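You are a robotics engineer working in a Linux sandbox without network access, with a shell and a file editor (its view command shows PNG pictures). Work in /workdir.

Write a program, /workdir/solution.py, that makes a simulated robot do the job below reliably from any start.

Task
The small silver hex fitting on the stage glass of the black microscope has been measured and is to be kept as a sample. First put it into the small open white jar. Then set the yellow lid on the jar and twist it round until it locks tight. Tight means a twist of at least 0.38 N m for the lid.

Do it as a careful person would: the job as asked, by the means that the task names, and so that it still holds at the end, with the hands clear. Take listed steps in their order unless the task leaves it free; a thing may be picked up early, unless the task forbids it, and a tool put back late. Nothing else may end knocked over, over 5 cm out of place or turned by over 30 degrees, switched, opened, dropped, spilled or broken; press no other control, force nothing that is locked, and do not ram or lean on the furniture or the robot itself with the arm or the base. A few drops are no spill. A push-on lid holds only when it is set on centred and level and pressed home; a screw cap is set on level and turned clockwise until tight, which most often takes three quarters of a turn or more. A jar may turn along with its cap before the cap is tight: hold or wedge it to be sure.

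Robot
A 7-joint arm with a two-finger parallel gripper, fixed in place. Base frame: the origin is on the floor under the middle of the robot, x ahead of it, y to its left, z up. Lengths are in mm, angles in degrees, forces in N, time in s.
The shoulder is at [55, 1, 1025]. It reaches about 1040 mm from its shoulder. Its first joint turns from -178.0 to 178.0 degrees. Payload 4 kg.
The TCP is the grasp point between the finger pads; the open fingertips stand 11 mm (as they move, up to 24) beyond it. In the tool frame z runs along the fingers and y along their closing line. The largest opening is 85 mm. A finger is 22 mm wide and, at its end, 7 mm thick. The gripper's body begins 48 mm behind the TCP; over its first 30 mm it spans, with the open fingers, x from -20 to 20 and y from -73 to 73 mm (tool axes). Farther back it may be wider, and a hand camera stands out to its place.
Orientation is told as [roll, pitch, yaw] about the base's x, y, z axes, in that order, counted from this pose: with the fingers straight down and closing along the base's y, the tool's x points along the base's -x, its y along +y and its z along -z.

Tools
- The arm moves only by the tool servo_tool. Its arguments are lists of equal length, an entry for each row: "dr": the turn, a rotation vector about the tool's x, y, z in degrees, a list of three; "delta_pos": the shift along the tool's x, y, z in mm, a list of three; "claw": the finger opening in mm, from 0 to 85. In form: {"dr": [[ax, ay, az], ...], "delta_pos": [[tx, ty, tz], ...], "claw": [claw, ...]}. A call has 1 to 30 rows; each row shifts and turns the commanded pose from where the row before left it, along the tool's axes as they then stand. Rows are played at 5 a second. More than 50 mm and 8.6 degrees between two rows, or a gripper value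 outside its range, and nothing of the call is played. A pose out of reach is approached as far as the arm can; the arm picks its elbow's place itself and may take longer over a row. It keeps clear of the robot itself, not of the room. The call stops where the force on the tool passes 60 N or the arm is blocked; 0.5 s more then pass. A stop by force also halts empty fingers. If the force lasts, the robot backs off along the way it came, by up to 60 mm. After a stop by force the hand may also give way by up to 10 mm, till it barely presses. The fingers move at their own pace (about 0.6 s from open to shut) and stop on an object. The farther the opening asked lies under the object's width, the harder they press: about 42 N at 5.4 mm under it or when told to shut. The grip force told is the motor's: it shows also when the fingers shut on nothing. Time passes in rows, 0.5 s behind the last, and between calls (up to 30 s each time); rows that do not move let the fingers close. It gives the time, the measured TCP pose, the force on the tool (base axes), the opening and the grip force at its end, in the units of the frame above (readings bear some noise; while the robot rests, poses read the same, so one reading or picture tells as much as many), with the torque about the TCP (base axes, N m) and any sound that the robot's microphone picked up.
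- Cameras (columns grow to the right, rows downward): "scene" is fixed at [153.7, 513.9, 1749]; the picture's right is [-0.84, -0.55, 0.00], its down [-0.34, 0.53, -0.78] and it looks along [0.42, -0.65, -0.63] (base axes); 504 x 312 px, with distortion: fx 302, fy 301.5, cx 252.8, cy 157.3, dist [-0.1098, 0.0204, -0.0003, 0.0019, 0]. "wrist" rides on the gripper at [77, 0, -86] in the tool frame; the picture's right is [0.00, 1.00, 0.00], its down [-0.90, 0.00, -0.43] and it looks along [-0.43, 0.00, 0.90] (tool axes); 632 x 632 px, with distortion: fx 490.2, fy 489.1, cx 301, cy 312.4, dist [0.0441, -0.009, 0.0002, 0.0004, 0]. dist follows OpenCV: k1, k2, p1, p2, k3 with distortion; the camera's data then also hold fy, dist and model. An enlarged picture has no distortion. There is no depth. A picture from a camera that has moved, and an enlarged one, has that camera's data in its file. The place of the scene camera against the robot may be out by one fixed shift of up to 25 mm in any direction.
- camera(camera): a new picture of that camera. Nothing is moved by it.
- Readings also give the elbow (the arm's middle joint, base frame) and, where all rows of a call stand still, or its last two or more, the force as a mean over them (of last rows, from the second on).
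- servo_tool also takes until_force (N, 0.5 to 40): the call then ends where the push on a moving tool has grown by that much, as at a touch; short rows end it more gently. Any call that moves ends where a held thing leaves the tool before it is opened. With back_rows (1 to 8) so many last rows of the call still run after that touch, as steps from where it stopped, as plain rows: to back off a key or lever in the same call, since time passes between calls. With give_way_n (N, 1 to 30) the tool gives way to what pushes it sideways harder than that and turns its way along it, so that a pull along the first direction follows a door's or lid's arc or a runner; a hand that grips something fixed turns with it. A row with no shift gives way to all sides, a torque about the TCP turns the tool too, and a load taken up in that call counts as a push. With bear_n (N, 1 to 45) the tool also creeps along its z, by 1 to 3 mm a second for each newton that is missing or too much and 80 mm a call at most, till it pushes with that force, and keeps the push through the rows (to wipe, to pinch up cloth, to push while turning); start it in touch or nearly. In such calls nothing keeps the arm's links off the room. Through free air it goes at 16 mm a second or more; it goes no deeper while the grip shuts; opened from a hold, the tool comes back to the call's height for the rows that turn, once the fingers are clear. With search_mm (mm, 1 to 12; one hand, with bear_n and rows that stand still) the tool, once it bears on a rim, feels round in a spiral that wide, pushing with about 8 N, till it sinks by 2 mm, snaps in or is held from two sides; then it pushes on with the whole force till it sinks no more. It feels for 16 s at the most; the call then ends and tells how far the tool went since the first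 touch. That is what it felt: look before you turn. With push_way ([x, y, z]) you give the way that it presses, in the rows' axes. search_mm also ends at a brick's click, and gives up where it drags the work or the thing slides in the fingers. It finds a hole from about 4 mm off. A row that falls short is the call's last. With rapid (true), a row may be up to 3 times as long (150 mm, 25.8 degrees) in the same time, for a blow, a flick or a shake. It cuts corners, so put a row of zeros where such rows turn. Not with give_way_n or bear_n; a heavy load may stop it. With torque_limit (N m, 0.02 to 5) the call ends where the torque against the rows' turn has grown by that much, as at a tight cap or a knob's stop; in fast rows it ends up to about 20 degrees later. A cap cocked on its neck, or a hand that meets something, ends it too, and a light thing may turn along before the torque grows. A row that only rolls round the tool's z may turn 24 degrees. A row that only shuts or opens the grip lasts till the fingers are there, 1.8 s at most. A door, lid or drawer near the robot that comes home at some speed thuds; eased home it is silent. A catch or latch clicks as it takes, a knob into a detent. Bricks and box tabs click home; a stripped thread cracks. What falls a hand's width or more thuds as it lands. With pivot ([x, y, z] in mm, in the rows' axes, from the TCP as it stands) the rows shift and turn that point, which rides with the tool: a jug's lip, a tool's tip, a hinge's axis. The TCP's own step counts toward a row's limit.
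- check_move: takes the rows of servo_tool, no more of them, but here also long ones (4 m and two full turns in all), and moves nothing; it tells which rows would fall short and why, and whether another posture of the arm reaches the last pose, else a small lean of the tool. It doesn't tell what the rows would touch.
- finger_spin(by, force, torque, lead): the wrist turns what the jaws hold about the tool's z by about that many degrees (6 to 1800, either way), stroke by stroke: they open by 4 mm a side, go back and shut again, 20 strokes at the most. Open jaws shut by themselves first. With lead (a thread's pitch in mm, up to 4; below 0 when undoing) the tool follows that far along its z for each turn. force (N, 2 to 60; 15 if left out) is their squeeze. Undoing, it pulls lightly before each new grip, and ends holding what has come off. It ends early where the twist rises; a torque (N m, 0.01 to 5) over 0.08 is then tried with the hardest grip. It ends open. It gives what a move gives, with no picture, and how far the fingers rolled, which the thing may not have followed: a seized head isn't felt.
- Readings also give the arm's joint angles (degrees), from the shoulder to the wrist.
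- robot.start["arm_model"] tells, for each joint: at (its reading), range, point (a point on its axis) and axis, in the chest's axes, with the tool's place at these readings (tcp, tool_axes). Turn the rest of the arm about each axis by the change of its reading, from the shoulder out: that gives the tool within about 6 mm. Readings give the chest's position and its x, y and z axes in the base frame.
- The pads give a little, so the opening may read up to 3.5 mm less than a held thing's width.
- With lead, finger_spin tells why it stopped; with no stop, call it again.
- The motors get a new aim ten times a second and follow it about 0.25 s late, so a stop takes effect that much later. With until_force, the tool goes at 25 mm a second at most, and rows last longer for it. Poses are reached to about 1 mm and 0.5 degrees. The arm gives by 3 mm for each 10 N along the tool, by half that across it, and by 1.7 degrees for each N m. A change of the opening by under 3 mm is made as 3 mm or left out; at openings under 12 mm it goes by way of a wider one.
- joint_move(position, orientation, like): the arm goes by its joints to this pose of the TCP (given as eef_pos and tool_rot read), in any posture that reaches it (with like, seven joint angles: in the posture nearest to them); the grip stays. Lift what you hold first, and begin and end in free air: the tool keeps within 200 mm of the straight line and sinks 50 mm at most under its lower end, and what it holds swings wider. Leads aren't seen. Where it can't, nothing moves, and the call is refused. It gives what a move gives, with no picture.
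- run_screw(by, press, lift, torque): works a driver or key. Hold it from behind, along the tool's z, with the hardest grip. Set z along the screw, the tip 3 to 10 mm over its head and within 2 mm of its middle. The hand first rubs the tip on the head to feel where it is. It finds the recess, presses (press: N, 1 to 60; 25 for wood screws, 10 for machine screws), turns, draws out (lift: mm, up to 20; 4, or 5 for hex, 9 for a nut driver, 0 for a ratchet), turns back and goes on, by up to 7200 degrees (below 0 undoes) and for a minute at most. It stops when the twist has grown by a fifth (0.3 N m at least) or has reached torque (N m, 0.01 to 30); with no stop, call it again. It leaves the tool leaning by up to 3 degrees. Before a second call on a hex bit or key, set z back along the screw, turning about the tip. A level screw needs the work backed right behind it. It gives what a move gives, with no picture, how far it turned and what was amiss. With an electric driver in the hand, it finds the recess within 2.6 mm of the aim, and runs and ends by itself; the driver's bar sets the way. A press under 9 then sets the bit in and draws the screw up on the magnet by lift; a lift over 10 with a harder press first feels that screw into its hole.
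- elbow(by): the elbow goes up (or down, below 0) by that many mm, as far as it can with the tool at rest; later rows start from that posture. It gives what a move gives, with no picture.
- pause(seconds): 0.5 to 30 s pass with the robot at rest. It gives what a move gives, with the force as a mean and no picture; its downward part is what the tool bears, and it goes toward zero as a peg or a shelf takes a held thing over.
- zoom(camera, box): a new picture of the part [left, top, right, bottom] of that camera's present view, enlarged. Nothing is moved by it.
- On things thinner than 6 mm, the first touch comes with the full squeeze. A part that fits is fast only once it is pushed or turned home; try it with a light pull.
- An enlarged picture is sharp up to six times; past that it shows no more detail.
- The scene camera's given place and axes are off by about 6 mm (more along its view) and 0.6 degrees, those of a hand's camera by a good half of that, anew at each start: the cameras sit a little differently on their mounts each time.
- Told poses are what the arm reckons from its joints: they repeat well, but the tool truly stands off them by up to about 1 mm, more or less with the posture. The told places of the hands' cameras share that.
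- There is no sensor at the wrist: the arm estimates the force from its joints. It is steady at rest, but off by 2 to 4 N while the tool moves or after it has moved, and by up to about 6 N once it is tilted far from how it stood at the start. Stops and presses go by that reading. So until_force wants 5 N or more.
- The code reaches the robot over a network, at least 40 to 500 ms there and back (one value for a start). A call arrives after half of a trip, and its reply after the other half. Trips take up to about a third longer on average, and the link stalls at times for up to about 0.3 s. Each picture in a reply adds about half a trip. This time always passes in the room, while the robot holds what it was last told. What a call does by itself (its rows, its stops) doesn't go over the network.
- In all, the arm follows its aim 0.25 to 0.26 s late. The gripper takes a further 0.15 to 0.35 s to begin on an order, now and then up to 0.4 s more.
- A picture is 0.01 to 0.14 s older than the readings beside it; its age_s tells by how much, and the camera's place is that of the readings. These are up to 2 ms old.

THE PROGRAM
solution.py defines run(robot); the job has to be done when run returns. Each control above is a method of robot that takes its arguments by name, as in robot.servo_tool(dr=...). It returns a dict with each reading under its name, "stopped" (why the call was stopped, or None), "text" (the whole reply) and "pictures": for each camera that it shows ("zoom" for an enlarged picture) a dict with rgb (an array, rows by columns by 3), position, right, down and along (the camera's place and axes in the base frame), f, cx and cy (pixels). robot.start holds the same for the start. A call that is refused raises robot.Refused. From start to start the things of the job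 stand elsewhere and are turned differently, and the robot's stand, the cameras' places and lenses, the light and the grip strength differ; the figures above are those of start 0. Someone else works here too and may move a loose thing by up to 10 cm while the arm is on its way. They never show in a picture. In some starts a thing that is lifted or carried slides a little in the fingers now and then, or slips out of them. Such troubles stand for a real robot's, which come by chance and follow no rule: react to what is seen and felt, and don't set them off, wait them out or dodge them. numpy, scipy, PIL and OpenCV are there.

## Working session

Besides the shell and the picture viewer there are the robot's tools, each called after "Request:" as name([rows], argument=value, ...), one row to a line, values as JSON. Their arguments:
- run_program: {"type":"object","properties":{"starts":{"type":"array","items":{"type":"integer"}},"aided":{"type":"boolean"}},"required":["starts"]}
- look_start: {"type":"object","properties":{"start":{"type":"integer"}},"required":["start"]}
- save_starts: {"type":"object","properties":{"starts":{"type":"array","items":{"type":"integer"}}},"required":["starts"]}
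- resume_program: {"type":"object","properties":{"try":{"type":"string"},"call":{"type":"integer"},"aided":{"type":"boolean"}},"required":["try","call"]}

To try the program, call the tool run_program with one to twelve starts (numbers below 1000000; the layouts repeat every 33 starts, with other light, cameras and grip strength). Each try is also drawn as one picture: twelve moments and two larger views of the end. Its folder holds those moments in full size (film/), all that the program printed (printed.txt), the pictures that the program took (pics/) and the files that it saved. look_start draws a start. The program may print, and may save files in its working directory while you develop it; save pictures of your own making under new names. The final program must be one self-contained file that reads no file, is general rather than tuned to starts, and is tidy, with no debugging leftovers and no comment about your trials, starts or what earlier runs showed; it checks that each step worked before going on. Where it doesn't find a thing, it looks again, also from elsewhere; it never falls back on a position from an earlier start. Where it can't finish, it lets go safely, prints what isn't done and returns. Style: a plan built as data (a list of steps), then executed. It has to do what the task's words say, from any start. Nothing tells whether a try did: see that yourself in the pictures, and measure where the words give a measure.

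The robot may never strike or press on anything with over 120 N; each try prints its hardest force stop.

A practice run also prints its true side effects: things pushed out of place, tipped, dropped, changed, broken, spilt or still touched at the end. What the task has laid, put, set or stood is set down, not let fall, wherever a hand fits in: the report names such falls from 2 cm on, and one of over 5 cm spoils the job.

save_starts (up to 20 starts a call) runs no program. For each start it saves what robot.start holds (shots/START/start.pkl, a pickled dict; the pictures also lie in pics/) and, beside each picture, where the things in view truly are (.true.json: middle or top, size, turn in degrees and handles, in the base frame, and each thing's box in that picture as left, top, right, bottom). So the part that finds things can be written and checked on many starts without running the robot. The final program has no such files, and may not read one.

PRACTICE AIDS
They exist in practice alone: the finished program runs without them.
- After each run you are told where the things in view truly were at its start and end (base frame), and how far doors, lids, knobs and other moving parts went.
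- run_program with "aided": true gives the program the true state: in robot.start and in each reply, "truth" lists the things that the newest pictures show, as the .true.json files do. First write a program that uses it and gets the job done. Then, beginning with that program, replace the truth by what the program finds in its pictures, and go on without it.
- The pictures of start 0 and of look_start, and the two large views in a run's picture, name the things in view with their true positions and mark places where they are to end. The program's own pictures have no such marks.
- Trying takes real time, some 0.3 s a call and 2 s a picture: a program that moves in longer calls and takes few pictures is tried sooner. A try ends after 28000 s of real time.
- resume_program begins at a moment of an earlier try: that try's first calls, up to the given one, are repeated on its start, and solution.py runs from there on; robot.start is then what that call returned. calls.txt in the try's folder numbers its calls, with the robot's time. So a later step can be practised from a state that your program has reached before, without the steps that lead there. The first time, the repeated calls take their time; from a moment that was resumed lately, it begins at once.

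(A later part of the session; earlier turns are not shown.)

```bash
cd /workdir && cat src/c_view.py
```

```text
class View:
    """A picture and its camera. For the wrist camera, mount is its error in the tool frame: shift and turn."""

    def __init__(self, picture, hand=None, gap=None, mount=np.zeros(6)):
        self.picture, self.hand, self.gap = picture, hand, gap
        self.focal = np.array([picture["f"], picture.get("fy", picture["f"])])
        self.middle = np.array([picture["cx"], picture["cy"]])
        self.lens = np.array(picture.get("dist", np.zeros(5)), float)
        self.remount(mount)
        rgb = picture["rgb"].astype(np.float32)
        self.light = np.log(rgb.mean(2) + 10)
        yellow = np.log((rgb[..., 1] + 10) / (rgb[..., 2] + 10))
        self.yellow = yellow - np.median(yellow)
        self.hidden = np.zeros(self.light.shape, np.float32)
        if hand is not None:
            for part in finger_parts(gap):
                part = np.vstack([part, part + (0, 4 * np.sign(part[0, 1]), 0)])
                outline = cv2.convexHull(self.project(hand.p + part @ hand.R.T).clip(-3000, 3000).astype(np.int32))
                cv2.fillConvexPoly(self.hidden, outline, np.nan)

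    def remount(self, mount):
        self.position = np.array(self.picture["position"], float)
        self.axes = np.column_stack([self.picture[name] for name in ("right", "down", "along")])
        if self.hand is not None:
            self.position = self.position + self.hand.R @ mount[:3]
            self.axes = turned(self.hand.R @ mount[3:]) @ self.axes

    def project(self, points):
        ray = (points - self.position) @ self.axes
        x, y = np.moveaxis(np.clip(ray[..., :2] / np.maximum(ray[..., 2:], 1e-3), -9, 9), -1, 0)
        k1, k2, p1, p2, _ = self.lens
        r2 = np.minimum(x * x + y * y, 1.6)
        gain = 1 + k1 * r2 + k2 * r2 * r2
        bent = np.stack([x * gain + 2 * p1 * x * y + p2 * (r2 + 2 * x * x),
                         y * gain + 2 * p2 * x * y + p1 * (r2 + 2 * y * y)], -1)
        return self.middle + self.focal * bent

    def on_level(self, pixels, z):
        """Where the rays of these pixels meet the level z."""
        flat = ((np.asarray(pixels, float) - self.middle) / self.focal).reshape(-1, 1, 2)
        flat = cv2.undistortPoints(flat, np.eye(3), self.lens)[:, 0]
        rays = np.column_stack([flat, np.ones(len(flat))]) @ self.axes.T
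        return self.position + rays * (z - self.position[2]) / rays[:, 2:]

    def detail(self, finest, coarsest):
        """How much the light varies between these two sizes in pixels."""
        return abs(blurred(self.light, finest) - blurred(self.light, coarsest))

    def sample(self, image, points):
        """The image's values at these points of the room; NaN where they are out of sight."""
        u, v = np.moveaxis(self.project(points), -1, 0)
        return map_coordinates(image + self.hidden, [v, u], order=1, cval=np.nan)


def blurred(image, pixels):
    return cv2.GaussianBlur(image, (0, 0), pixels)


def average(values, least=0.5):
    """The mean along the last axis of what is in sight; NaN where too little of it is."""
    seen = np.isfinite(values)
    mean = np.where(seen, values, 0).sum(-1) / np.maximum(seen.sum(-1), 1)
    return np.where(seen.mean(-1) >= least, mean, np.nan)


def search(score, centre, spans, steps, refinements=0):
    """The best place on a grid, then on ever finer ones round it, and its score."""
    steps = np.array(steps, float)
    for _ in range(refinements + 1):
        places = grid(centre, spans, steps).reshape(-1, len(steps))
        scores = np.concatenate([score(places[k:k + 4000]) for k in range(0, len(places), 4000)])
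        scores = np.nan_to_num(scores, nan=-9.0)
        centre, spans, steps = places[scores.argmax()], steps, steps / 3
    return centre, float(scores.max())


def peaks(places, scores, count, spacing):
    """So many of the best places, apart from each other; those without a score above 0 are left out."""
    scores = np.nan_to_num(scores)
    for _ in range(count):
        if np.any(scores > 0):
            place = places[scores.argmax()]
            scores = scores * (np.linalg.norm(places - place, axis=1) > spacing)
            yield place


def placed(shape, places):
    """Copies of a shape's points at places (x, y) or (x, y, yaw)."""
    yaw = np.radians(places[:, 2:3]) if places.shape[1] > 2 else np.zeros((len(places), 1))
    c, s, (x, y, z) = np.cos(yaw), np.sin(yaw), shape.T
    return np.stack([places[:, :1] + c * x - s * y, places[:, 1:2] + s * x + c * y, z + 0 * c], -1)


def square(half, z, count):
    along = np.linspace(-0.85, 0.85, count) * GLASS_HALF
    return np.array([p for a in along for side in (-half, half) for p in ((a, side, z), (side, a, z))])


def find_glass(view, shoulder):
    """The microscope's frame, from the light square of glass on the black stage; or None."""
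    pane = at_level(grid((0, 0), (55, 55), (27.5, 27.5)), GLASS_Z)
    wings = at_level(grid((0, 0), (100, 195), (20, 15)), GLASS_Z)
    wings = wings[abs(wings[:, 1]) > 125]

    def light(shape, places):
        return view.sample(view.light, placed(shape, places))

    def contrast(places):
        glass, black = light(pane, places), light(square(97, GLASS_Z, 6), places)
        spread = sum(average(abs(part - average(part)[:, None])) for part in (glass, black))
        return average(glass, 0.7) - average(black, 0.7) - 1.5 * spread

    def edges(width):
        inside, outside = square(GLASS_HALF - width, GLASS_Z, 12), square(GLASS_HALF + width, GLASS_Z, 12)
        return lambda places: average(np.clip(light(inside, places) - light(outside, places), -0.6, 0.6), 0.8)

    place, score = search(contrast, (*shoulder[:2], 0), (1000, 1000, 30), (20, 20, 30))
    place, _ = search(edges(8), place, (28, 28, 45), (4, 4, 3))
    place, sharpness = search(edges(2.5), place, (8, 8, 4), (1.6, 1.6, 1), 2)
    view.debug = (score, sharpness)
    if score < 0.25 or sharpness < 0.33:
        return None
    ahead = bearing(at(place, 0) - shoulder)
    ways = np.array([(*place[:2], ahead + wrap(place[2] + turn - ahead, 180)) for turn in (0, 90)])
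    tone = np.nanmedian(light(square(97, GLASS_Z, 6), ways))
    unlike_stage = np.nan_to_num(average(np.minimum(abs(light(wings, ways) - tone), 0.7), 0.2), nan=0.3)
    view.debug += tuple(unlike_stage)
    way = ways[np.argmin(unlike_stage + 0.004 * abs(ways[:, 2] - ahead))]
    return Site(way[:2], way[2])


def find_jar(view, near, reach):
    """The middle of the open jar's rim, from the white rim, the dark mouth and the orange band; or None."""
    facing = bearing(view.position - near)
    front = circle(1.0, 24)[np.cos(np.radians(np.arange(24) * 15 - facing)) > 0.2]

    def ring(image, radius, places, count=24):
        return view.sample(image, placed(circle(radius, count) + UP * RIM_Z, places))

    def looks(places):
        mouth = average(ring(view.light, 19.5, places)) - average(ring(view.light, 11, places, 8))
        band = average(view.sample(view.yellow, placed(front * 22.5 + UP * (RIM_Z - 14), places)))
        band = band - average(ring(view.yellow, 16, places, 8))
        return np.minimum(mouth, 2.5 * band)

    def rim(places):
        top = ring(view.light, 19.5, places, 60)
        return average(np.clip(2 * top - ring(view.light, 17.3, places, 60) - ring(view.light, 21.7, places, 60),
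                               -0.8, 0.8), 0.3)

    places = grid(near[:2], (reach, reach), (2.5, 2.5)).reshape(-1, 2)
    fits = [search(rim, place, (5, 5), (0.8, 0.8), 2) for place in peaks(places, looks(places), 5, 10)]
    place, sharpness = max(fits, key=lambda fit: fit[1], default=(None, 0))
    view.debug = (sharpness,)
    return at(place, RIM_Z) if sharpness > 0.5 else None


def lid_outline(view, middles, axis, width):
    """How sharply yellow ends at the outline of a lid with this axis, for each of these middles."""
    across = unit(np.cross(axis, view.axes[:, 0]))
    out = circle(1.0, 48) @ np.array([across, np.cross(axis, across), axis])
    facing = out @ (view.position - middles.mean(0)) > LID_R
    edge = middles[:, None] + np.where(facing, -LID_H / 2, LID_H / 2)[:, None] * axis
    inside, outside = (view.sample(view.yellow, edge + out * (LID_R + d)) for d in (-width, width))
    return average(np.clip(inside - outside, -0.7, 0.7), 0.35)


def find_lid(view, near, reach, top):
    """The middle of the lid, lying level with its top at this height; or None."""
    def disc(places):
        inside = view.sample(view.yellow, placed(np.vstack([circle(17, 8), circle(7, 3)]) + UP * top, places))
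        return average(np.minimum(inside, 0.8), 0.7)

    def outline(width):
        return lambda places: lid_outline(view, at_level(places, top - LID_H / 2), UP, width)

    place, yellow = search(disc, near[:2], (reach, reach), (5, 5))
    place, _ = search(outline(4), place, (20, 20), (2, 2))
    place, sharpness = search(outline(1.2), place, (4, 4), (0.8, 0.8), 2)
    view.debug = (yellow, sharpness)
    return at(place, top - LID_H / 2) if yellow > 0.5 and sharpness > 0.3 else None


def fitting_edges(axes, sight):
    """Points on the edges of a fitting with these axes that are seen from this direction, and the ways across
    the edges; the points are counted from its middle."""
    sight = axes.T @ unit(sight)
    corners, side = circle(HEX_R, 6), unit(np.cross(UP, sight) + 1e-6) * STUB_R
    lines = [(corners[k - 1] + z * UP, corners[k] + z * UP) for k in range(6) for z in (0, HEX_H)]
    lines += [(corner, corner + HEX_H * UP) for corner in corners]
    lines += [(s * side + z * UP, s * side + (z + 9) * UP) for s in (-1, 1) for z in (HEX_H, HEX_H + 9)]
    points = [a + (b - a) * t for a, b in lines for t in (0.2, 0.4, 0.6, 0.8)]
    along = [b - a for a, b in lines for _ in range(4)]
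    for radius, z, count in ((STUB_R - 0.3, FITTING_H, 24), (BORE_R, FITTING_H, 12), (STUB_R, HEX_H, 20),
                             (BORE_R, 0, 12)):
        points += list(circle(radius, count) + z * UP)
        along += list(np.cross(UP, circle(1, count)))
    points, across = np.array(points), np.cross(along, sight)
    ray = points[:, None] + np.arange(1, 36)[:, None] * sight
    flats = (ray @ (circle(1, 12)[1::2]).T).max(-1)
    radius, z = np.hypot(ray[..., 0], ray[..., 1]), ray[..., 2]
    solid = (z > 0.2) & ((flats < 12.7) & (z < HEX_H - 0.2) | (radius < STUB_R - 0.5) & (z < FITTING_H - 0.2))
    seen = ~solid.any(1)
    across = across / np.maximum(np.linalg.norm(across, axis=1, keepdims=True), 1e-6)
    return (points[seen] - UP * FITTING_H / 2) @ axes.T, across[seen] @ axes.T


def fit_fitting(view, tilt, heading, near, reach, step, width, refinements=0):
    """The best score and pose of a fitting that rests so near this place: the picture changes across its edges,
    and not along them."""
    axes, z = turned(UP * heading) @ turned((0, tilt, 0)) @ turned(UP * 30), near[2] + RESTS[tilt]
    sight = unit(view.position - at(near, z))
    points, across = fitting_edges(axes, sight)

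    def outline(places):
        edges = at_level(places, z)[:, None] + points
        over, along = (abs(view.sample(view.light, edges + way) - view.sample(view.light, edges - way))
                       for way in (width * across, width * np.cross(across, sight)))
        return np.nan_to_num(np.clip((over - along) / 0.12, -1, 1)).mean(1)

    place, score = search(outline, near[:2], (reach, reach), (step, step), refinements)
    return score, Pose(at(place, z), axes)


def match_fitting(view, near, reach):
    """The best score and pose of the fitting's middle, as it stands or lies on the level of near."""
    ways = [(tilt, heading) for tilt in RESTS for heading in range(0, 360 if tilt % 180 else 60, 20)]
    rough = [(*fit_fitting(view, *way, near, reach, 2.0, 1.3), *way) for way in ways]
    return max((fit_fitting(view, tilt, heading + turn, at(pose.p, near[2]), 2.4, 0.8, 0.8, 1)
                for _, pose, tilt, heading in sorted(rough, key=lambda fit: -fit[0])[:3] for turn in (-8, -4, 0, 4, 8)),
               key=lambda fit: fit[0])


def find_fitting(view, near, reach):
    """The fitting's pose in a near view, or None."""
    score, pose = match_fitting(view, near, reach)
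    view.debug = (score, angle(pose.R[2, 2]))
    return pose if score > 0.5 else None


def pick_out_fitting(view, places):
    """The fitting's pose at one of these many places, trying those with the finest detail first; or None."""
    promise = view.sample(blurred(view.detail(0.8, 1.6), 6), places + UP * FITTING_H / 2)
    colour, best = np.ptp(np.log(view.picture["rgb"] + 10.0), axis=2), (0.52, None)
    for place in peaks(places, promise, 14, 16):
        score, pose = match_fitting(view, place, 14)
        if score > best[0] and average(view.sample(colour, pose.p + circle(8) @ view.axes.T)) < 0.28:
            best = score, pose
        if best[0] > 0.6:
            break
    view.debug = (best[0],)
    return best[1]


def find_held_lid(view, expected):
    """The pose of the lid's middle between the fingers, where it may have slid or swung; or None."""
    plane, fits = view.hand.R[:, [0, 2]].T, []
    for swing in range(-24, 25, 2):
        axes = turned(view.hand.R[:, 1] * swing) @ expected.R

        def outline(width):
            return lambda shifts: lid_outline(view, expected.p + shifts @ plane, axes[:, 2], width)

        shift, _ = search(outline(1.5), (0, 0), (12, 12), (1, 1))
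        shift, score = search(outline(0.6), shift, (2, 2), (0.4, 0.4))
        fits.append((score - 0.01 * abs(swing) - 0.01 * np.linalg.norm(shift),
                     Pose(expected.p + shift @ plane, axes)))
    score, pose = max(fits, key=lambda fit: fit[0])
    view.debug = (score,)
    return pose if score > 0.2 else None


def jar_shows(view, rim):
    """Whether the jar's orange band shows where it would be with its rim there."""
    front = np.array([toward(bearing(view.position - rim) + a) for a in range(-40, 41, 5)])
    band = max(average(view.sample(view.yellow, rim + front * 22.5 - UP * drop), 0.2) for drop in range(10, 19))
    view.debug = (band,)
    return band > 0.3


def jar_is_filled(view, rim):
    """Whether something shows through the jar's mouth, against its plain floor."""
    floor = at_level(grid(rim[:2], (20, 20), (1, 1)), COUNTER_Z + 4)
    mouth = floor + (view.position - floor) * (RIM_Z - floor[0, 2]) / (view.position[2] - floor[0, 2])
    seen = (np.hypot(*(floor - rim)[:, :2].T) < 19) & (np.hypot(*(mouth - rim)[:, :2].T) < MOUTH_R - 4)
    edges = np.nanpercentile(view.sample(view.detail(1.5, 4), floor[seen]), 95)
    view.debug = (edges,)
    return bool(edges > 0.07)


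def fingertip_pixels(views):
    """The tips of the open fingers in the first view: for each, its place in the room and its pixel."""
    view, light = views[0], np.mean([view.light for view in views], axis=0)
    hand, half = view.hand, view.gap / 2
    edges = ([((10.4, half + y, 10.4), (1, 0, 1)) for y in (1.5, 2.5, 3.5, 4.5, 5.5)]
             + [((x, half, 11), (0, -1, 0)) for x in (-6, -3, 0, 3, 6)]
             + [((-11, half, z), (0, -1, 0)) for z in (-6, -2, 2)])
    for side in (-1, 1):
        points, outward = np.moveaxis(np.array(edges) * (1, side, 1) @ hand.R.T, 1, 0)

        def contrast(shifts):
            middle = hand.p + points + (shifts @ hand.R.T[:2])[:, None]
            outside, inside = (map_coordinates(light, view.project(middle + d * outward).T[::-1], order=1)
                               for d in (0.4, -0.4))
            return np.clip(outside - inside, -0.9, 0.9).mean(0)

        shift, _ = search(contrast, (0, 0), (10, 10), (0.4, 0.4), 2)
        tip = hand.p + points.mean(0)
        yield tip, view.project(tip + shift @ hand.R.T[:2])


def mount_error(views, centre):
    """The wrist camera's error on its mount, from the fingertips and from how the counter's grain shifts
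    between the views; or None."""
    spots = grid(centre[:2], (200, 200), (1, 1))
    ground = at_level(spots, COUNTER_Z).reshape(*spots.shape[:2], 3)
    maps = [view.sample(view.light - blurred(view.light, 12), ground) for view in views]
    pairs = []
    for (i, first), (j, second) in itertools.combinations(enumerate(maps), 2):
        ours, theirs = [], []
        for r, c in itertools.product(range(32, 370, 24), repeat=2):
            patch, field = first[r - 16:r + 17, c - 16:c + 17], second[r - 30:r + 31, c - 30:c + 31]
            if np.isnan(patch).any() or np.isnan(field).any():
                continue
            match = cv2.matchTemplate(field, patch, cv2.TM_CCOEFF_NORMED)
            a, b = np.unravel_index(match.argmax(), match.shape)
            if match[a, b] > 0.7 and 0 < a < 28 and 0 < b < 28:
                shift = [(lo - hi) / (2 * (lo + hi - 2 * peak)) for lo, peak, hi in
                         (match[a - 1:a + 2, b], match[a, b - 1:b + 2])]
                ours.append(ground[r, c])
                theirs.append(ground[r, c] + (a - 14 + shift[0], b - 14 + shift[1], 0))
        if len(ours) >= 8:
            pairs.append((views[i], views[i].project(np.array(ours)), views[j], views[j].project(np.array(theirs))))

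    def misfit(errors):
        """The errors are those of the mount and, last, of the counter's height as the arm reckons it."""
        for view in views:
            view.remount(errors[:6])
        z = COUNTER_Z + errors[6]
        gaps = np.concatenate([(a.on_level(u, z) - b.on_level(v, z))[:, :2].ravel() for a, u, b, v in pairs])
        fingers = [FW * (views[0].project(tip) - pixel) for tip, pixel in tips]
        return np.concatenate([np.tanh(gaps / 3) * 3 * np.sqrt(1600 / len(gaps)), *fingers,
                               errors * (0.5, 0.5, 0.5, 4, 4, 4, ZW)])

    if len(pairs) < 3:
        return None
    tips = list(fingertip_pixels(views))
    fit = least_squares(misfit, np.zeros(7), x_scale=(1, 1, 1, 0.2, 0.2, 0.2, 1))
    views[0].debug = (len(pairs), len(fit.fun), np.median(abs(fit.fun)), *fit.fun[-11:-7] / FW, fit.x[6])
    return fit.x[:6] if np.median(abs(misfit(fit.x))) < 1.0 else None
```

```bash
cd /workdir && sed -n 1,370p src/d_job.py
```

```text
def hand_at(point, heading, tilt, beyond=14.0):
    """The pose that has this point between the fingers, so far beyond the TCP."""
    R = tool(heading, tilt)
    return Pose(point - beyond * R[:, 2], R)


def drawn_back(pose, back, up=0.0):
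    return shifted(pose, UP * up - toward(heading_of(pose.R)) * back)


def withdrawn(pose, back, up=0.0):
    return shifted(pose, UP * up - pose.R[:, 2] * back)


def lowest(pose, opening):
    """The height of the hand's lowest point."""
    return (pose.p + hand_points(opening) @ pose.R.T)[:, 2].min()


def is_lying(fitting):
    return abs(fitting.R[2, 2]) < 0.7


class Rover:
    """Gets the hand about the microscope, and looks."""

    def __init__(self, robot):
        self.robot, self.arm = robot, Arm(robot)
        self.kinematics = self.arm.kinematics
        self.site = self.jar = self.held = None
        self.mount, self.searches = np.zeros(6), Counter()

    def look(self):
        self.arm.rest()
        return View(self.robot.camera(camera="wrist")["pictures"]["wrist"], self.arm.pose, self.arm.gap, self.mount)

    def azimuth(self, point):
        return bearing(point - self.kinematics.shoulder)

    def gaps(self, poses, opening, floor, things=(), postures=None):
        """The rows of gaps round the hand at these poses, and one for the arm."""
        postures = map(self.kinematics.posture, poses) if postures is None else postures
        arm = self.site.distance(np.array([self.kinematics.links(joints) for joints in postures])).min(1) - ARM_R
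        return np.vstack([self.site.clearance(poses, opening, floor, things), arm])

    def merit(self, poses, opening, floor=0.0, things=()):
        """Up to 1 where these poses are easy for the arm and leave room round it; below 0 where they fail."""
        ease = min(map(self.kinematics.ease, poses))
        return ease if ease < 0 else min(ease, (self.gaps(poses, opening, floor, things).min() - 3) / 17)

    def best(self, plans, opening, floor=0.0, things=()):
        """The best of these plans, each a cost and a list of poses."""
        rated = [(self.merit(poses, opening, floor, things), cost, poses) for cost, poses in plans]
        rated = [(merit - cost, poses) for merit, cost, poses in rated if merit > 0]
        if not rated:
            raise Setback("there is no room for the hand")
        return max(rated, key=lambda plan: plan[0])[1]

    def vantage(self, target, distance, aside, tilt):
        """A pose that aims the camera at the target, from about this side and tilt."""
        plans = []
        for turn, lean in itertools.product(range(-60, 61, 15), range(-20, 41, 10)):
            R = tool(self.azimuth(target) + aside + turn, tilt + lean)
            pose = Pose(target - R @ (CAMERA + distance * CAMERA_AIM), R)
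            plans.append((0.004 * abs(turn) + 0.012 * abs(lean), [pose]))
        return self.best(plans, 85, CLUTTER_Z + 15)[0]

    def hub(self, azimuth, tilt):
        """A pose near the robot and high up, clear of the mast, and of the microscope wherever that stands."""
        wrist, R = at(self.kinematics.shoulder + toward(max(azimuth, -10)) * 100, 1450), tool(azimuth, tilt)
        return Pose(wrist + self.kinematics.hand_length * R[:, 2], R)

    def is_clear(self, poses, postures):
        """Whether the arm has room on this way; near its ends, about as much as there will do."""
        jar = [] if self.jar is None else [self.jar + UP * 15 * bool(self.held)]
        gaps = self.gaps(poses, round(self.arm.gap), CLUTTER_Z, jar, postures)
        gone = np.linspace(0, np.linalg.norm(poses[-1].p - poses[0].p), len(poses))
        enough = np.minimum(gaps[:, :1] + 0.08 * gone, gaps[:, -1:] + 0.08 * gone[::-1])
        return np.all(gaps > np.minimum(25, enough - 3))

    def can_swing(self, start, end):
        """Whether turning the joints evenly takes the hand on a clear and fairly straight way."""
        postures = np.linspace(start, end, 25)
        path = [self.kinematics.pose(joints) for joints in postures]
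        points = np.array([pose.p for pose in path])
        line = np.linspace(points[0], points[-1], 50)
        stray = np.linalg.norm(points[:, None] - line, axis=-1).min(1).max()
        return stray < 150 and points[:, 2].min() > line[:, 2].min() - 30 and self.is_clear(path, postures)

    def can_move(self, start, end):
        """Whether the straight way between two poses is clear, and easy for the arm."""
        path = [start] + between(start, end, 20, 7)
        postures = np.array([self.kinematics.posture(pose) for pose in path])
        return (min(map(self.kinematics.ease, path[1:])) > 0 and abs(np.diff(postures[:, 3:], axis=0)).max() < 25
                and self.is_clear(path, postures))

    def waypoints(self, goal, tilts, places):
        """The present pose, poses in free air with these tilts at these places, and the goal."""
        ends = self.arm.pose, goal
        poses = [withdrawn(end, back, up) for end in ends for back, up in ((0, 70), (0, 200), (70, 0), (140, 50))]
        for place in itertools.starmap(self.site.point, itertools.product(*places)):
            poses += [Pose(place, tool(self.azimuth(place) + turn, tilt))
                      for tilt in tilts for turn in (-90, -45, 0, 60)]
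        return [ends[0], *(pose for pose in poses if self.merit([pose], 85, CLUTTER_Z) > 0.15), goal]

    def route(self, poses, passable):
        """The cheapest way by some of these poses from the first to the last; a load is kept from the counter's edge."""
        joints = np.array([self.arm.joints] + [self.kinematics.posture(pose) for pose in poses[1:]])
        points = np.array([pose.p for pose in poses])
        costs = 40 + abs(joints[:, None] - joints).max(-1) + 0.3 * np.linalg.norm(points[:, None] - points, axis=-1)
        if self.held:
            costs += 3 * np.maximum(0, COUNTER_EDGE + 150 - self.site.local(points)[:, 0])
        chain = cheapest_chain(costs, lambda a, b: passable(poses[a], poses[b], joints[a], joints[b]))
        if chain is None:
            raise Setback("there is no clear way for the arm")
        return [poses[k] for k in chain]

    def go(self, goal):
        """Bring the hand round the microscope to a pose in free air: by the joints, or straight if it is loaded."""
        if self.held:
            poses = self.waypoints(goal, (tilt_of(goal.R), 25), ((-220, -110, -30), (-40, 140, 310), (1070, 1205)))
            self.arm.move(*self.route(poses, lambda start, end, *_: self.can_move(start, end)))
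        else:
            poses = self.waypoints(goal, (10, 50), ((-340, -170, 0), (-40, 160, 340), (1070, 1240)))
            for pose in self.route(poses, lambda _, __, start, end: self.can_swing(start, end)):
                self.arm.swing(pose)

    def seek(self, name, find, targets):
        """Look for a thing round one target after the other, and then round each from other sides."""
        if not self.held:
            self.arm.grip(85)
        self.searches[name] += 1
        for aside, target in itertools.product(np.roll((35, -80, -25), self.searches[name]), targets):
            tilt = tilt_of(self.arm.pose.R) if self.held else 65 if target[2] >= GLASS_Z else 15
            try:
                self.go(self.vantage(target, 270, aside, tilt))
            except Setback:
                if self.held:
                    raise
                continue
            found = find(self.look(), target, 220)
            if found is not None:
                return found
        raise Setback(f"the {name} is not to be seen")


def find_loose_lid(view, near, reach):
    return find_lid(view, near, reach, COUNTER_Z + LID_H)


def find_capped_jar(view, near, reach):
    lid = find_lid(view, near, reach, CAPPED_Z)
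    return None if lid is None else at(lid, RIM_Z)


class Job(Rover):
    """The steps of the job, and what is known of the things: None for one that has to be looked for."""

    def __init__(self, robot):
        super().__init__(robot)
        self.lid = self.fitting = self.home = None
        self.last_seen = {}
        self.calibrated = self.filled = self.capped = self.threaded = self.tight = False

    # The workplace

    def find_microscope(self):
        self.arm.move(Pose(at(self.arm.pose.p, max(self.arm.pose.p[2], 1200)), self.arm.pose.R))
        shoulder = self.kinematics.shoulder
        for azimuth in (-15, -55, 25, 65, -95, -35, 5, 45):
            self.arm.swing(self.hub(azimuth, 65))
            first = find_glass(self.look(), shoulder)
            if not first:
                continue
            dip = np.degrees(np.arctan2(1410 - GLASS_Z, apart(first.origin, shoulder) - 330))
            self.arm.swing(self.hub(self.azimuth(first.origin), np.clip(108 - dip, 50, 75)))
            second = find_glass(self.look(), shoulder)
            if second and apart(first.origin, second.origin) < 60:
                self.site = second
                return
        raise Setback("the microscope is not to be seen")

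    def survey_counter(self):
        """Calibrate the wrist camera on the counter's grain, and note the jar and the lid if they show."""
        centre, views = self.site.point(*COUNTER_SPOTS[0], COUNTER_Z), []
        for distance, aside, tilt in ((390, 0, 50), (300, -60, 35), (260, 0, 0), (300, 60, 15), (300, -110, 10)):
            with contextlib.suppress(Setback):
                self.go(self.vantage(centre, distance, aside, tilt))
                views.append(self.look())
        mount = mount_error(views, centre)
        if mount is None:
            raise Setback("the views of the counter do not agree")
        self.mount, self.calibrated = mount, True
        for view in reversed(views):
            self.lid = find_loose_lid(view, centre, 280) if self.lid is None else self.lid
            self.jar = find_jar(view, centre, 280) if self.jar is None else self.jar

    def lose(self, name, place):
        """Note that a thing has to be looked for, first round this place."""
        self.last_seen[name] = self.site.below(place)
        setattr(self, name, None)

    def places_to_look(self, name, spots):
        first = [self.last_seen[name]] if name in self.last_seen else []
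        return first + [self.site.point(x, y, COUNTER_Z) for x, y in spots]

    def others(self, name):
        """Where the other loose things are."""
        things = {"jar": self.jar, "lid": None if self.capped else self.lid,
                  "fitting": None if self.filled or self.fitting is None else self.fitting.p}
        return [place for other, place in things.items() if other != name and place is not None]

    # Holding things

    def grasp_plan(self, point, heading, tilt, beyond=15.0, width=20):
        """The poses for taking a low thing at this point: looking from just behind, lifting, and holding."""
        grasp = hand_at(point, heading, tilt, beyond)
        grasp = shifted(grasp, UP * max(0, self.site.below(point)[2] + 1.5 - lowest(grasp, width)))
        return [withdrawn(grasp, 55), shifted(grasp, UP * 5), grasp]

    def take(self, name, thing, narrowest, widest):
        """Shut the fingers on a thing with this pose; they push it to the middle between them."""
        opening = self.arm.claw
        self.arm.grip(0)
        if not narrowest < self.arm.gap < widest:
            self.arm.grip(opening)
            self.lose(name, thing.p)
            raise Setback(f"the fingers did not shut on the {name}")
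        across = self.arm.pose.R[:, 1]
        centred = shifted(thing, across * (across @ (self.arm.pose.p - thing.p)))
        self.held = Hold(name, self.arm.gap, self.arm.pose, centred)

    def hold(self, thing):
        self.held = self.held._replace(hand=self.arm.pose, thing=thing)

    def holds(self, name):
        return self.held is not None and self.held.name == name

    @property
    def thing(self):
        """The pose of what the hand holds."""
        return moved_with(self.arm.pose, self.held.hand, self.held.thing)

    def check_hold(self):
        if self.arm.gap < self.held.gap - 6:
            raise Setback(f"the {self.held.name} has slipped from the fingers")

    def release(self):
        self.arm.unload()
        self.arm.grip(min(85, self.held.gap + 15))
        self.held = None

    def put_aside(self):
        """Set what the hand holds down on a bare part of the counter, turned so that it can be taken again."""
        name, thing, arm = self.held.name, self.thing, self.arm
        spots = [self.site.point(x, y, COUNTER_Z + 30) for x in range(-170, -40, 30) for y in range(290, 440, 35)]
        spot = max(spots, key=lambda spot: min(130, *(apart(spot, other) for other in self.others(name)))
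                   - 0.05 * apart(spot, thing.p))
        plans = []
        for turn in range(-180, 180, 20):
            down, laid = (spun(shifted(pose, spot - thing.p), spot, turn) for pose in (arm.pose, thing))
            again = next(self.fitting_plans(laid))[1] if is_lying(laid) else []
            plans.append((0.002 * abs(turn), [shifted(down, UP * 70), down, *again]))
        above, down, *_ = self.best(plans, 62, things=self.others(name))
        self.go(above)
        arm.move(down)
        self.let_go()

    def let_go(self):
        """Lower what the hand holds until it rests, open the fingers and draw them clear."""
        self.arm.feel(-UP * (self.thing.p[2] - self.site.below(self.thing.p)[2]))
        self.lose(self.held.name, self.thing.p)
        self.release()
        self.back_off()

    def back_off(self):
        arm = self.arm
        if self.site and self.gaps([arm.pose], round(arm.gap), CLUTTER_Z).min() < 15:
            away = shifted(arm.pose, UP * 30) if self.held else withdrawn(arm.pose, 50, 10)
            arm.play(between(arm.pose, away, 10, 7), until_force=15)

    def recover(self):
        """After a setback: ease the hand, note what it has lost, and get it clear."""
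        self.arm.unload()
        self.arm.play([self.arm.pose] * 5)
        if self.held and self.arm.gap < self.held.gap - 6:
            if self.jar is not None:
                self.lose("jar", self.jar)
            self.lose(self.held.name, self.thing.p)
            self.held = None
        if self.holds("jar"):
            self.let_go()
        self.back_off()

    def give_up(self):
        """Leave nothing in the hand."""
        if self.held:
            with contextlib.suppress(Setback, self.robot.Refused):
                self.put_aside()
        if self.held:
            self.let_go()

    # The jar

    def jar_in(self, view, near, reach):
        """The jar's place in a view, or None; notes whether the lid is on it."""
        for capped in (self.capped, not self.capped) if self.filled and not self.held else (self.capped,):
            found = (find_capped_jar if capped else find_jar)(view, near, reach)
            if found is not None:
                if self.capped and not capped:
                    self.lose("lid", found)
                self.capped, self.threaded, self.tight = capped, self.threaded and capped, self.tight and capped
                return found
        return None

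    def locate_jar(self):
        self.jar = self.seek("jar", self.jar_in, self.places_to_look("jar", COUNTER_SPOTS))

    def spot_jar(self, view):
        """Update the jar's place from a near view; it is a setback if it is not about where it was."""
        found = self.jar_in(view, self.jar, 20)
        if found is None or apart(found, self.jar) > 15:
            self.lose("jar", self.jar)
            raise Setback("the jar is not where it was")
        self.jar = found

    def jar_hold(self, place, heading, tilt):
        """The poses for taking the jar by its top at this place, or leaving it there: above, behind, at it, lifted."""
        pose = hand_at(at(place, JAR_GRIP_Z), heading, tilt)
        return [withdrawn(pose, 60, 50), withdrawn(pose, 60), pose, shifted(pose, UP * LIFT)]

    def room_to_hold(self, place):
        """The merit of the best steep hold on a jar at this place."""
        return max(self.merit(self.jar_hold(place, heading, JAR_TILTS[0]), 60) for heading in range(0, 360, 15))

    def room_to_turn(self, place):
        """The merit of turning the hand round and round above a jar at this place."""
        poses = [Pose(at(place, z), tool(self.azimuth(place) + turn))
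                 for turn in range(0, 360, 30) for z in (982, 1030)]
        return min(self.merit(poses[:2], 62), (self.site.clearance(poses, 62).min() - 3) / 17)

    def jar_way(self, place, tilt):
        """Holds on the jar all along a low way to this place, round the base and the cases; or None."""
        start, end = self.site.local(self.jar), self.site.local(place)
        corners = [(start[0], min(start[1], LANE_Y)), (end[0], min(end[1], LANE_Y))]
        if min(start[1], end[1]) < BEFORE_BASE:
            corners[1:1] = [(LANE_X, y) for _, y in corners]
        corners = [self.jar, *(self.site.point(x, y, RIM_Z) for x, y in corners), place]
        spots = [self.jar] + [spot for a, b in zip(corners, corners[1:])
                              for spot in np.linspace(a, b, int(np.ceil(apart(a, b) / 25)) + 1)[1:]] + [place]
        headings = np.arange(-180, 180, 6)
        holds = [[self.jar_hold(spot, self.site.yaw + heading, tilt) for heading in headings] for spot in spots]
        merits = np.array([[self.merit(hold if k in (0, len(spots) - 1) else hold[-1:], 60) for hold in row]
                           for k, row in enumerate(holds)])
        turns = abs(wrap(headings[:, None] - headings))
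        picks = cheapest_picks(np.where(merits > 0, (1 - merits) ** 2 + 0.0002 * abs(headings), np.inf),
                               np.where(turns <= 18, 0.004 * turns, np.inf))
        return picks and [row[pick] for row, pick in zip(holds, picks)]

    def carry_jar(self, places, tilts):
        """Take the jar and carry it until it hangs just above the first of these places that it can be brought to."""
        way = next(filter(None, itertools.starmap(self.jar_way, itertools.product(places, tilts))), None)
        if way is None:
            raise Setback("there is no clear way for the jar")
        (above, behind, grasp, _), planned = way[0], self.jar
        self.arm.grip(60)
        self.go(above)
        self.spot_jar(self.look())
```

```bash
cd /workdir && sed -n 371,720p src/d_job.py
```

```text
        self.arm.move(behind, until_force=10)
        self.spot_jar(self.look())
        if self.capped and not self.threaded:
            raise Setback("the jar cannot be carried by its loose lid")
        if self.home is None:
            x, y, _ = self.site.local(self.jar)
            self.home = self.site.point(max(x, COUNTER_EDGE + 42), max(y, BESIDE_BASE), RIM_Z)
        self.arm.settle(shifted(grasp, self.jar - planned), until_force=10)
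        self.take("jar", Pose(at(self.jar, JAR_GRIP_Z), np.eye(3)), 38, 50)
        self.arm.move(shifted(self.arm.pose, UP * LIFT))
        self.arm.move(*(hold[-1] for hold in way[1:]), shifted(way[-1][2], UP * 4))

    def set_jar_down(self):
        if not self.arm.feel(-UP * 14):
            raise Setback("the jar did not come to stand")
        self.jar = at(self.thing.p, RIM_Z)
        self.release()
        self.arm.move(withdrawn(self.arm.pose, 60))
        self.spot_jar(self.look())
        self.arm.move(shifted(self.arm.pose, UP * 50))

    def move_jar(self, places):
        self.carry_jar(places, JAR_TILTS)
        self.set_jar_down()

    def has_room(self):
        if self.threaded:
            return self.tight or self.site.local(self.jar)[1] < BEFORE_BASE or self.room_to_hold(self.jar) > 0.2
        return self.holds("jar") or self.room_to_turn(self.jar) > 0.2

    def make_room(self):
        """Stand the jar where the hand can turn above it."""
        if self.held:
            self.put_aside()
            return
        places = [self.site.point(x, y, RIM_Z) for x in range(-190, -60, 25) for y in range(260, 420, 25)]
        others = [other for other in self.others("jar") if other[2] < CLUTTER_Z]

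        def worth(place):
            free = min([200] + [apart(point, other) for point in np.linspace(self.jar, place, 12) for other in others])
            return min(self.room_to_turn(place), (free - 55) / 60) - 0.001 * apart(place, self.jar)

        self.move_jar(sorted(places, key=worth, reverse=True)[:12:3])

    def mouth_plans(self, back, up):
        """Plans to bring what the hand holds to the jar's mouth, having seen that from so far behind and above."""
        for turn in range(-180, 180, 10):
            mouth = spun(standing(self.arm.pose, self.thing, self.jar), self.jar, turn)
            sight = drawn_back(mouth, back, up)
            overhang = max(0, COUNTER_EDGE + 70 - self.site.local(sight.p)[0])
            yield 0.003 * abs(turn) + 0.01 * overhang, [sight, shifted(mouth, UP * 30), mouth]

    def look_down_on_jar(self):
        """A picture of the jar from right above."""
        plans = []
        for turn in range(-150, 151, 15):
            pose = Pose(at(self.jar, CAP_GRIP_Z), tool(self.azimuth(self.jar) + turn))
            plans.append((0.002 * abs(turn), [drawn_back(pose, 45, 47), shifted(pose, UP * 27), pose]))
        self.arm.grip(62)
        self.go(self.best(plans, 62)[0])
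        view = self.look()
        self.spot_jar(view)
        return view

    # The fitting

    def fitting_in(self, view, near, reach):
        """The fitting's pose in a view of the stage or the counter, or None."""
        if near[2] >= GLASS_Z:
            site = find_glass(view, self.kinematics.shoulder)
            if site and apart(site.origin, self.site.origin) < 30 and abs(wrap(site.yaw - self.site.yaw)) < 10:
                self.site = site
        places = self.site.open_places(near, reach, view.position)
        for other in self.others("fitting"):
            places = places[np.linalg.norm(places + UP * 40 - other, axis=1) > 42]
        return pick_out_fitting(view, places)

    def locate_fitting(self):
        places = self.places_to_look("fitting", LANDING_SPOTS)
        gone = "fitting" in self.last_seen
        self.filled = gone and jar_is_filled(self.look_down_on_jar(), self.jar)
        if not self.filled:
            places.insert(int(gone), at(self.site.origin, GLASS_Z))
            self.fitting = self.seek("fitting", self.fitting_in, places)

    def fitting_plans(self, fitting):
        """Plans to take the fitting by one end, so that the other can be lowered into the jar."""
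        if is_lying(fitting):
            axis = fitting.R[:, 2]
            for tilt in (-30, -35, -25, -40, -45):
                yield 0.01 * abs(tilt + 30), self.grasp_plan(fitting.p + axis * FITTING_GRIP, bearing(axis), tilt)
            return
        for aside, tilt in itertools.product(range(-130, 91, 10), range(45, 76, 5)):
            cost = 0.002 * abs(aside + 50) + 0.2 * (aside > 0) + 0.01 * abs(tilt - 62)
            yield cost, self.grasp_plan(fitting.p + UP * FITTING_GRIP, self.azimuth(fitting.p) + aside, tilt)

    def shifting_plans(self, fitting):
        """Plans to take the fitting anyhow by its middle."""
        for turn, tilt, beyond in itertools.product(range(0, 360, 15), range(0, 76, 15), (14, 21)):
            cost = 0.01 * abs(wrap(turn, 90)) + 0.003 * abs(tilt - 30) + 0.02 * beyond
            yield cost, self.grasp_plan(fitting.p, bearing(fitting.R[:, 2] + fitting.R[:, 0] / 99) + turn, tilt, beyond)

    def grasp_fitting(self, plans, opening):
        behind, _, grasp = self.best(plans(self.fitting), opening, things=self.others("fitting"))
        self.arm.grip(opening)
        self.go(behind)
        seen = find_fitting(self.look(), self.site.below(self.fitting.p), 10)
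        if seen is None or seen.R[:, 2] @ self.fitting.R[:, 2] < 0.9:
            self.lose("fitting", self.fitting.p)
            self.fitting = seen
            raise Setback("the fitting is not as it was")
        grasp = min((poses[-1] for _, poses in plans(seen)),
                    key=lambda pose: np.linalg.norm(pose.p - grasp.p) + np.linalg.norm(turn_between(pose.R, grasp.R)))
        self.arm.move(withdrawn(grasp, 30), until_force=8)
        self.arm.settle(grasp, until_force=8)
        self.take("fitting", seen, 17, 36)
        self.see_fitting(self.site.below(seen.p))
        self.arm.move(shifted(self.arm.pose, UP * 5))
        self.arm.move(withdrawn(self.arm.pose, 50))

    def see_fitting(self, place):
        """Note just how the fitting sits between the fingers, while it rests near this place."""
        seen = find_fitting(self.look(), place, 4)
        if seen is not None and seen.R[:, 2] @ self.thing.R[:, 2] > 0.9:
            self.hold(seen)

    def can_take_fitting(self):
        return any(self.merit(poses, 38, things=self.others("fitting")) > 0.05
                   for _, poses in self.fitting_plans(self.fitting))

    def shift_fitting(self):
        self.grasp_fitting(self.shifting_plans, 50)
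        self.put_aside()

    def take_fitting(self):
        self.grasp_fitting(self.fitting_plans, 38)

    def bottle_fitting(self):
        """Lower the fitting into the mouth as far as the fingers can follow, and let it go."""
        arm = self.arm
        self.go(self.best(self.mouth_plans(90, 40), 22)[0])
        self.spot_jar(self.look())
        arm.settle(standing(arm.pose, self.thing, self.jar + UP * (FITTING_H / 2 + 16)))
        if not jar_shows(self.look(), self.jar):
            raise Setback("the jar is not under the fitting")
        touched = arm.feel(UP * (RIM_Z + 2 - lowest(arm.pose, 20)))
        self.check_hold()
        if touched:
            self.see_fitting(at(self.thing.p, RIM_Z))
            raise Setback("the fitting met the jar's rim")
        self.lose("fitting", self.thing.p)
        arm.grip(self.held.gap + 12)
        self.held = None
        arm.move(shifted(arm.pose, UP * 70), step=10)
        self.filled = jar_is_filled(self.look_down_on_jar(), self.jar)

    # The lid

    def locate_lid(self):
        self.lid = self.seek("lid", find_loose_lid, self.places_to_look("lid", COUNTER_SPOTS))

    def lid_plans(self):
        """Plans to take the lid: with the fingers straight down, or else leaning."""
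        for turn, tilt in itertools.product(range(-180, 180, 15), (0, 20, 40)):
            cost = 0.002 * abs(turn) + 0.02 * tilt
            _, lift, grasp = self.grasp_plan(self.lid, self.azimuth(self.lid) + turn, tilt, width=47)
            yield cost, [drawn_back(withdrawn(grasp, 75), 25), withdrawn(grasp, 35), lift, grasp]

    def take_lid(self):
        sight, behind, _, grasp = self.best(self.lid_plans(), 62, things=self.others("lid"))
        self.arm.grip(62)
        self.go(sight)
        seen = find_loose_lid(self.look(), self.lid, 20)
        if seen is None or apart(seen, self.lid) > 15:
            self.lose("lid", self.lid)
            raise Setback("the lid is not where it was")
        self.arm.move(shifted(behind, seen - self.lid))
        self.arm.settle(shifted(grasp, seen - self.lid), until_force=8)
        self.take("lid", Pose(seen, np.eye(3)), 43, 50)
        self.arm.move(withdrawn(self.arm.pose, 60, 5))

    def see_lid(self, view):
        self.check_hold()
        self.hold(find_held_lid(view, self.thing) or self.thing)

    def set_lid_on(self):
        arm = self.arm
        self.go(self.best(self.mouth_plans(45, 43), 48)[0])
        view = self.look()
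        self.see_lid(view)
        self.spot_jar(view)
        arm.move(standing(arm.pose, self.thing, self.jar + UP * (LID_H / 2 + 12)))
        self.see_lid(self.look())
        arm.settle(standing(arm.pose, self.thing, self.jar + UP * (LID_H / 2 + 3)))
        touched = arm.feel(-UP * 20)
        if touched and self.thing.p[2] > RIM_Z + 2:
            arm.play([arm.pose] * 3, bear_n=10, search_mm=3)
        self.check_hold()
        if not touched or self.thing.p[2] > RIM_Z + 2:
            raise Setback("the lid does not go over the jar's neck")
        self.capped, self.held = True, self.held._replace(name="jar")
        if tilt_of(arm.pose.R) > 5:
            self.release()
            arm.move(withdrawn(arm.pose, 60))

    def roll(self, degrees, **options):
        """Turn the tool clockwise about its own axis."""
        start, rows = self.arm.pose, int(abs(degrees) / 15) + 1
        return self.arm.play([Pose(start.p, start.R @ turned(UP * degrees * k / rows)) for k in range(1, rows + 1)],
                             **options)

    def run_lid_down(self):
        """Turn the lid, stroke by stroke, until the jar turns along with it."""
        arm, total = self.arm, 0
        if not self.held:
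            self.look_down_on_jar()
            if not self.capped:
                raise Setback("the lid is not on the jar")
            arm.move(Pose(at(self.jar, 1005), arm.pose.R))
        while total < THREAD:
            if not self.held:
                self.roll(-np.clip(THREAD - total - 150 - arm.joints[6], 0, 160 - arm.joints[6]))
                arm.settle(Pose(at(self.jar, CAP_GRIP_Z), tool(heading_of(arm.pose.R))), until_force=8)
                self.take("jar", Pose(self.jar, np.eye(3)), 43, 50)
            stroke = min(arm.joints[6] + 160, THREAD - total)
            self.roll(stroke, bear_n=THREAD_PUSH)
            total += stroke
            self.jar = at(arm.pose.p, RIM_Z)
            self.release()
        self.threaded = True
        arm.move(shifted(arm.pose, UP * 70))

    def is_wedged(self):
        x, y, _ = self.site.local(self.jar)
        return abs(x - (BASE_FRONT - JAR_R)) < 7 and abs(y - WEDGE_Y) < 15

    def wedge_jar(self):
        """Stand the jar against the front of the microscope's base."""
        self.carry_jar([self.site.point(BASE_FRONT - JAR_R - 12, WEDGE_Y, RIM_Z)], JAR_TILTS)
        if not self.arm.feel(self.site.axes[:, 0] * 24):
            raise Setback("the jar does not meet the base")
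        self.set_jar_down()

    def edge_plans(self):
        """Plans to set the tips of the shut fingers on the lid's edge, where a push toward the base turns it."""
        heading = self.site.yaw - EDGE_SIDE
        edge = at(self.jar, CAPPED_Z) - toward(heading) * LID_R
        for roll in range(0, 61, 10):
            R = tool(heading, EDGE_SLOPE) @ turned(UP * roll)
            middle = Pose(edge - R[:, 2] * FINGERTIP, R)
            first, last = (shifted(middle, toward(heading + 90) * way) for way in (-5, EDGE_STROKE - 5))
            yield 0.01 * abs(roll - 40), [withdrawn(first, 60), last, first]

    def twist(self, tare):
        """Press the jar by its lid's edge into the corner between the counter and the base, ever harder and off
        centre, so that the lid turns; tells the twist that it bore."""
        arm, start, twists = self.arm, self.arm.pose.p, []
        goal, ahead = self.site.axes @ unit(EDGE_FORCE), toward(self.site.yaw + 90 - EDGE_SIDE)
        full = np.linalg.norm(EDGE_FORCE) - max(0, tare @ goal)
        for _ in range(16):
            force = arm.force - tare
            twists.append(-force @ ahead * LID_R / 1000)
            self.probe(*(force @ self.site.axes), np.linalg.norm(arm.force), 100 * twists[-1], (arm.pose.p - start) @ ahead)
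            step = GIVE * (force - goal * min(full, np.linalg.norm(force) * 0.7 + 22))
            if (arm.pose.p - start) @ ahead > EDGE_STROKE:
                break
            if arm.play(between(arm.pose, shifted(arm.pose, step), 4, 7)):
                break
        return np.median(sorted(twists)[-3:])

    def probe(self, *values):
        pass

    def tighten_lid(self):
        arm = self.arm
        arm.grip(60)
        self.go(self.best(self.edge_plans(), 0)[0])
        self.spot_jar(self.look())
        if not self.is_wedged():
            raise Setback("the jar no longer stands against the base")
        touch = self.best(self.edge_plans(), 0)[-1]
        arm.grip(0)
        arm.settle(shifted(touch, UP * 7), until_force=8)
        arm.rest()
        tare = arm.force
        if not arm.feel(-UP * 15):
            raise Setback("the fingers did not meet the lid's edge")
        twist = self.twist(tare)
        print(f"The lid bore a twist of {twist:.2f} N m.")
        self.threaded, self.tight = twist > TIGHT / 2, twist > TIGHT * 1.15
        arm.unload()
        arm.move(withdrawn(arm.pose, 60))
        arm.grip(60)
        self.spot_jar(self.look())

    def is_home(self):
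        return apart(self.jar, self.home) < 25

    def put_jar_back(self):
        """Stand the jar where it stood, by two holds if that is under the stage."""
        if self.site.local(self.jar)[1] < BEFORE_BASE:
            steps = [self.home + self.site.axes[:, 1] * out for out in range(0, 101, 10)]
            self.move_jar([place for place in steps if self.room_to_hold(place) > 0.4] or steps[-1:])
        if not self.is_home():
            self.move_jar([self.home])


Step = namedtuple("Step", "name action done")

PLAN = [
    Step("find the microscope", Job.find_microscope, lambda job: job.site is not None),
    Step("survey the counter", Job.survey_counter, lambda job: job.calibrated),
    Step("find the jar", Job.locate_jar, lambda job: job.jar is not None),
    Step("find the lid", Job.locate_lid, lambda job: job.capped or job.lid is not None),
    Step("make room round the jar", Job.make_room, Job.has_room),
    Step("find the fitting", Job.locate_fitting, lambda job: job.filled or job.fitting is not None),
    Step("shift the fitting to where it can be taken", Job.shift_fitting,
         lambda job: job.filled or job.holds("fitting") or job.can_take_fitting()),
    Step("take the fitting", Job.take_fitting, lambda job: job.filled or job.holds("fitting")),
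    Step("put the fitting into the jar", Job.bottle_fitting, lambda job: job.filled),
    Step("take the lid", Job.take_lid, lambda job: job.capped or job.holds("lid")),
    Step("set the lid on the jar", Job.set_lid_on, lambda job: job.capped),
    Step("run the lid down its thread", Job.run_lid_down, lambda job: job.threaded),
    Step("wedge the jar", Job.wedge_jar, lambda job: job.tight or job.is_wedged()),
    Step("twist the lid tight", Job.tighten_lid, lambda job: job.tight),
    Step("put the jar back", Job.put_jar_back, Job.is_home),
]


def run(robot):
    """Always take the first step whose result does not hold, so that what comes undone is done again."""
    job, attempts = Job(robot), Counter()
    while step := next((step for step in PLAN if not step.done(job)), None):
        attempts[step] += 1
        if attempts[step] > ATTEMPTS:
            job.give_up()
            print("Not done: " + "; ".join(left.name for left in PLAN[PLAN.index(step):]) + ".")
            return
        try:
            step.action(job)
        except (Setback, robot.Refused) as setback:
            print(f"{step.name}: {setback}")
            job.recover()
    print("The fitting is in the jar and the lid is tight.")
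```

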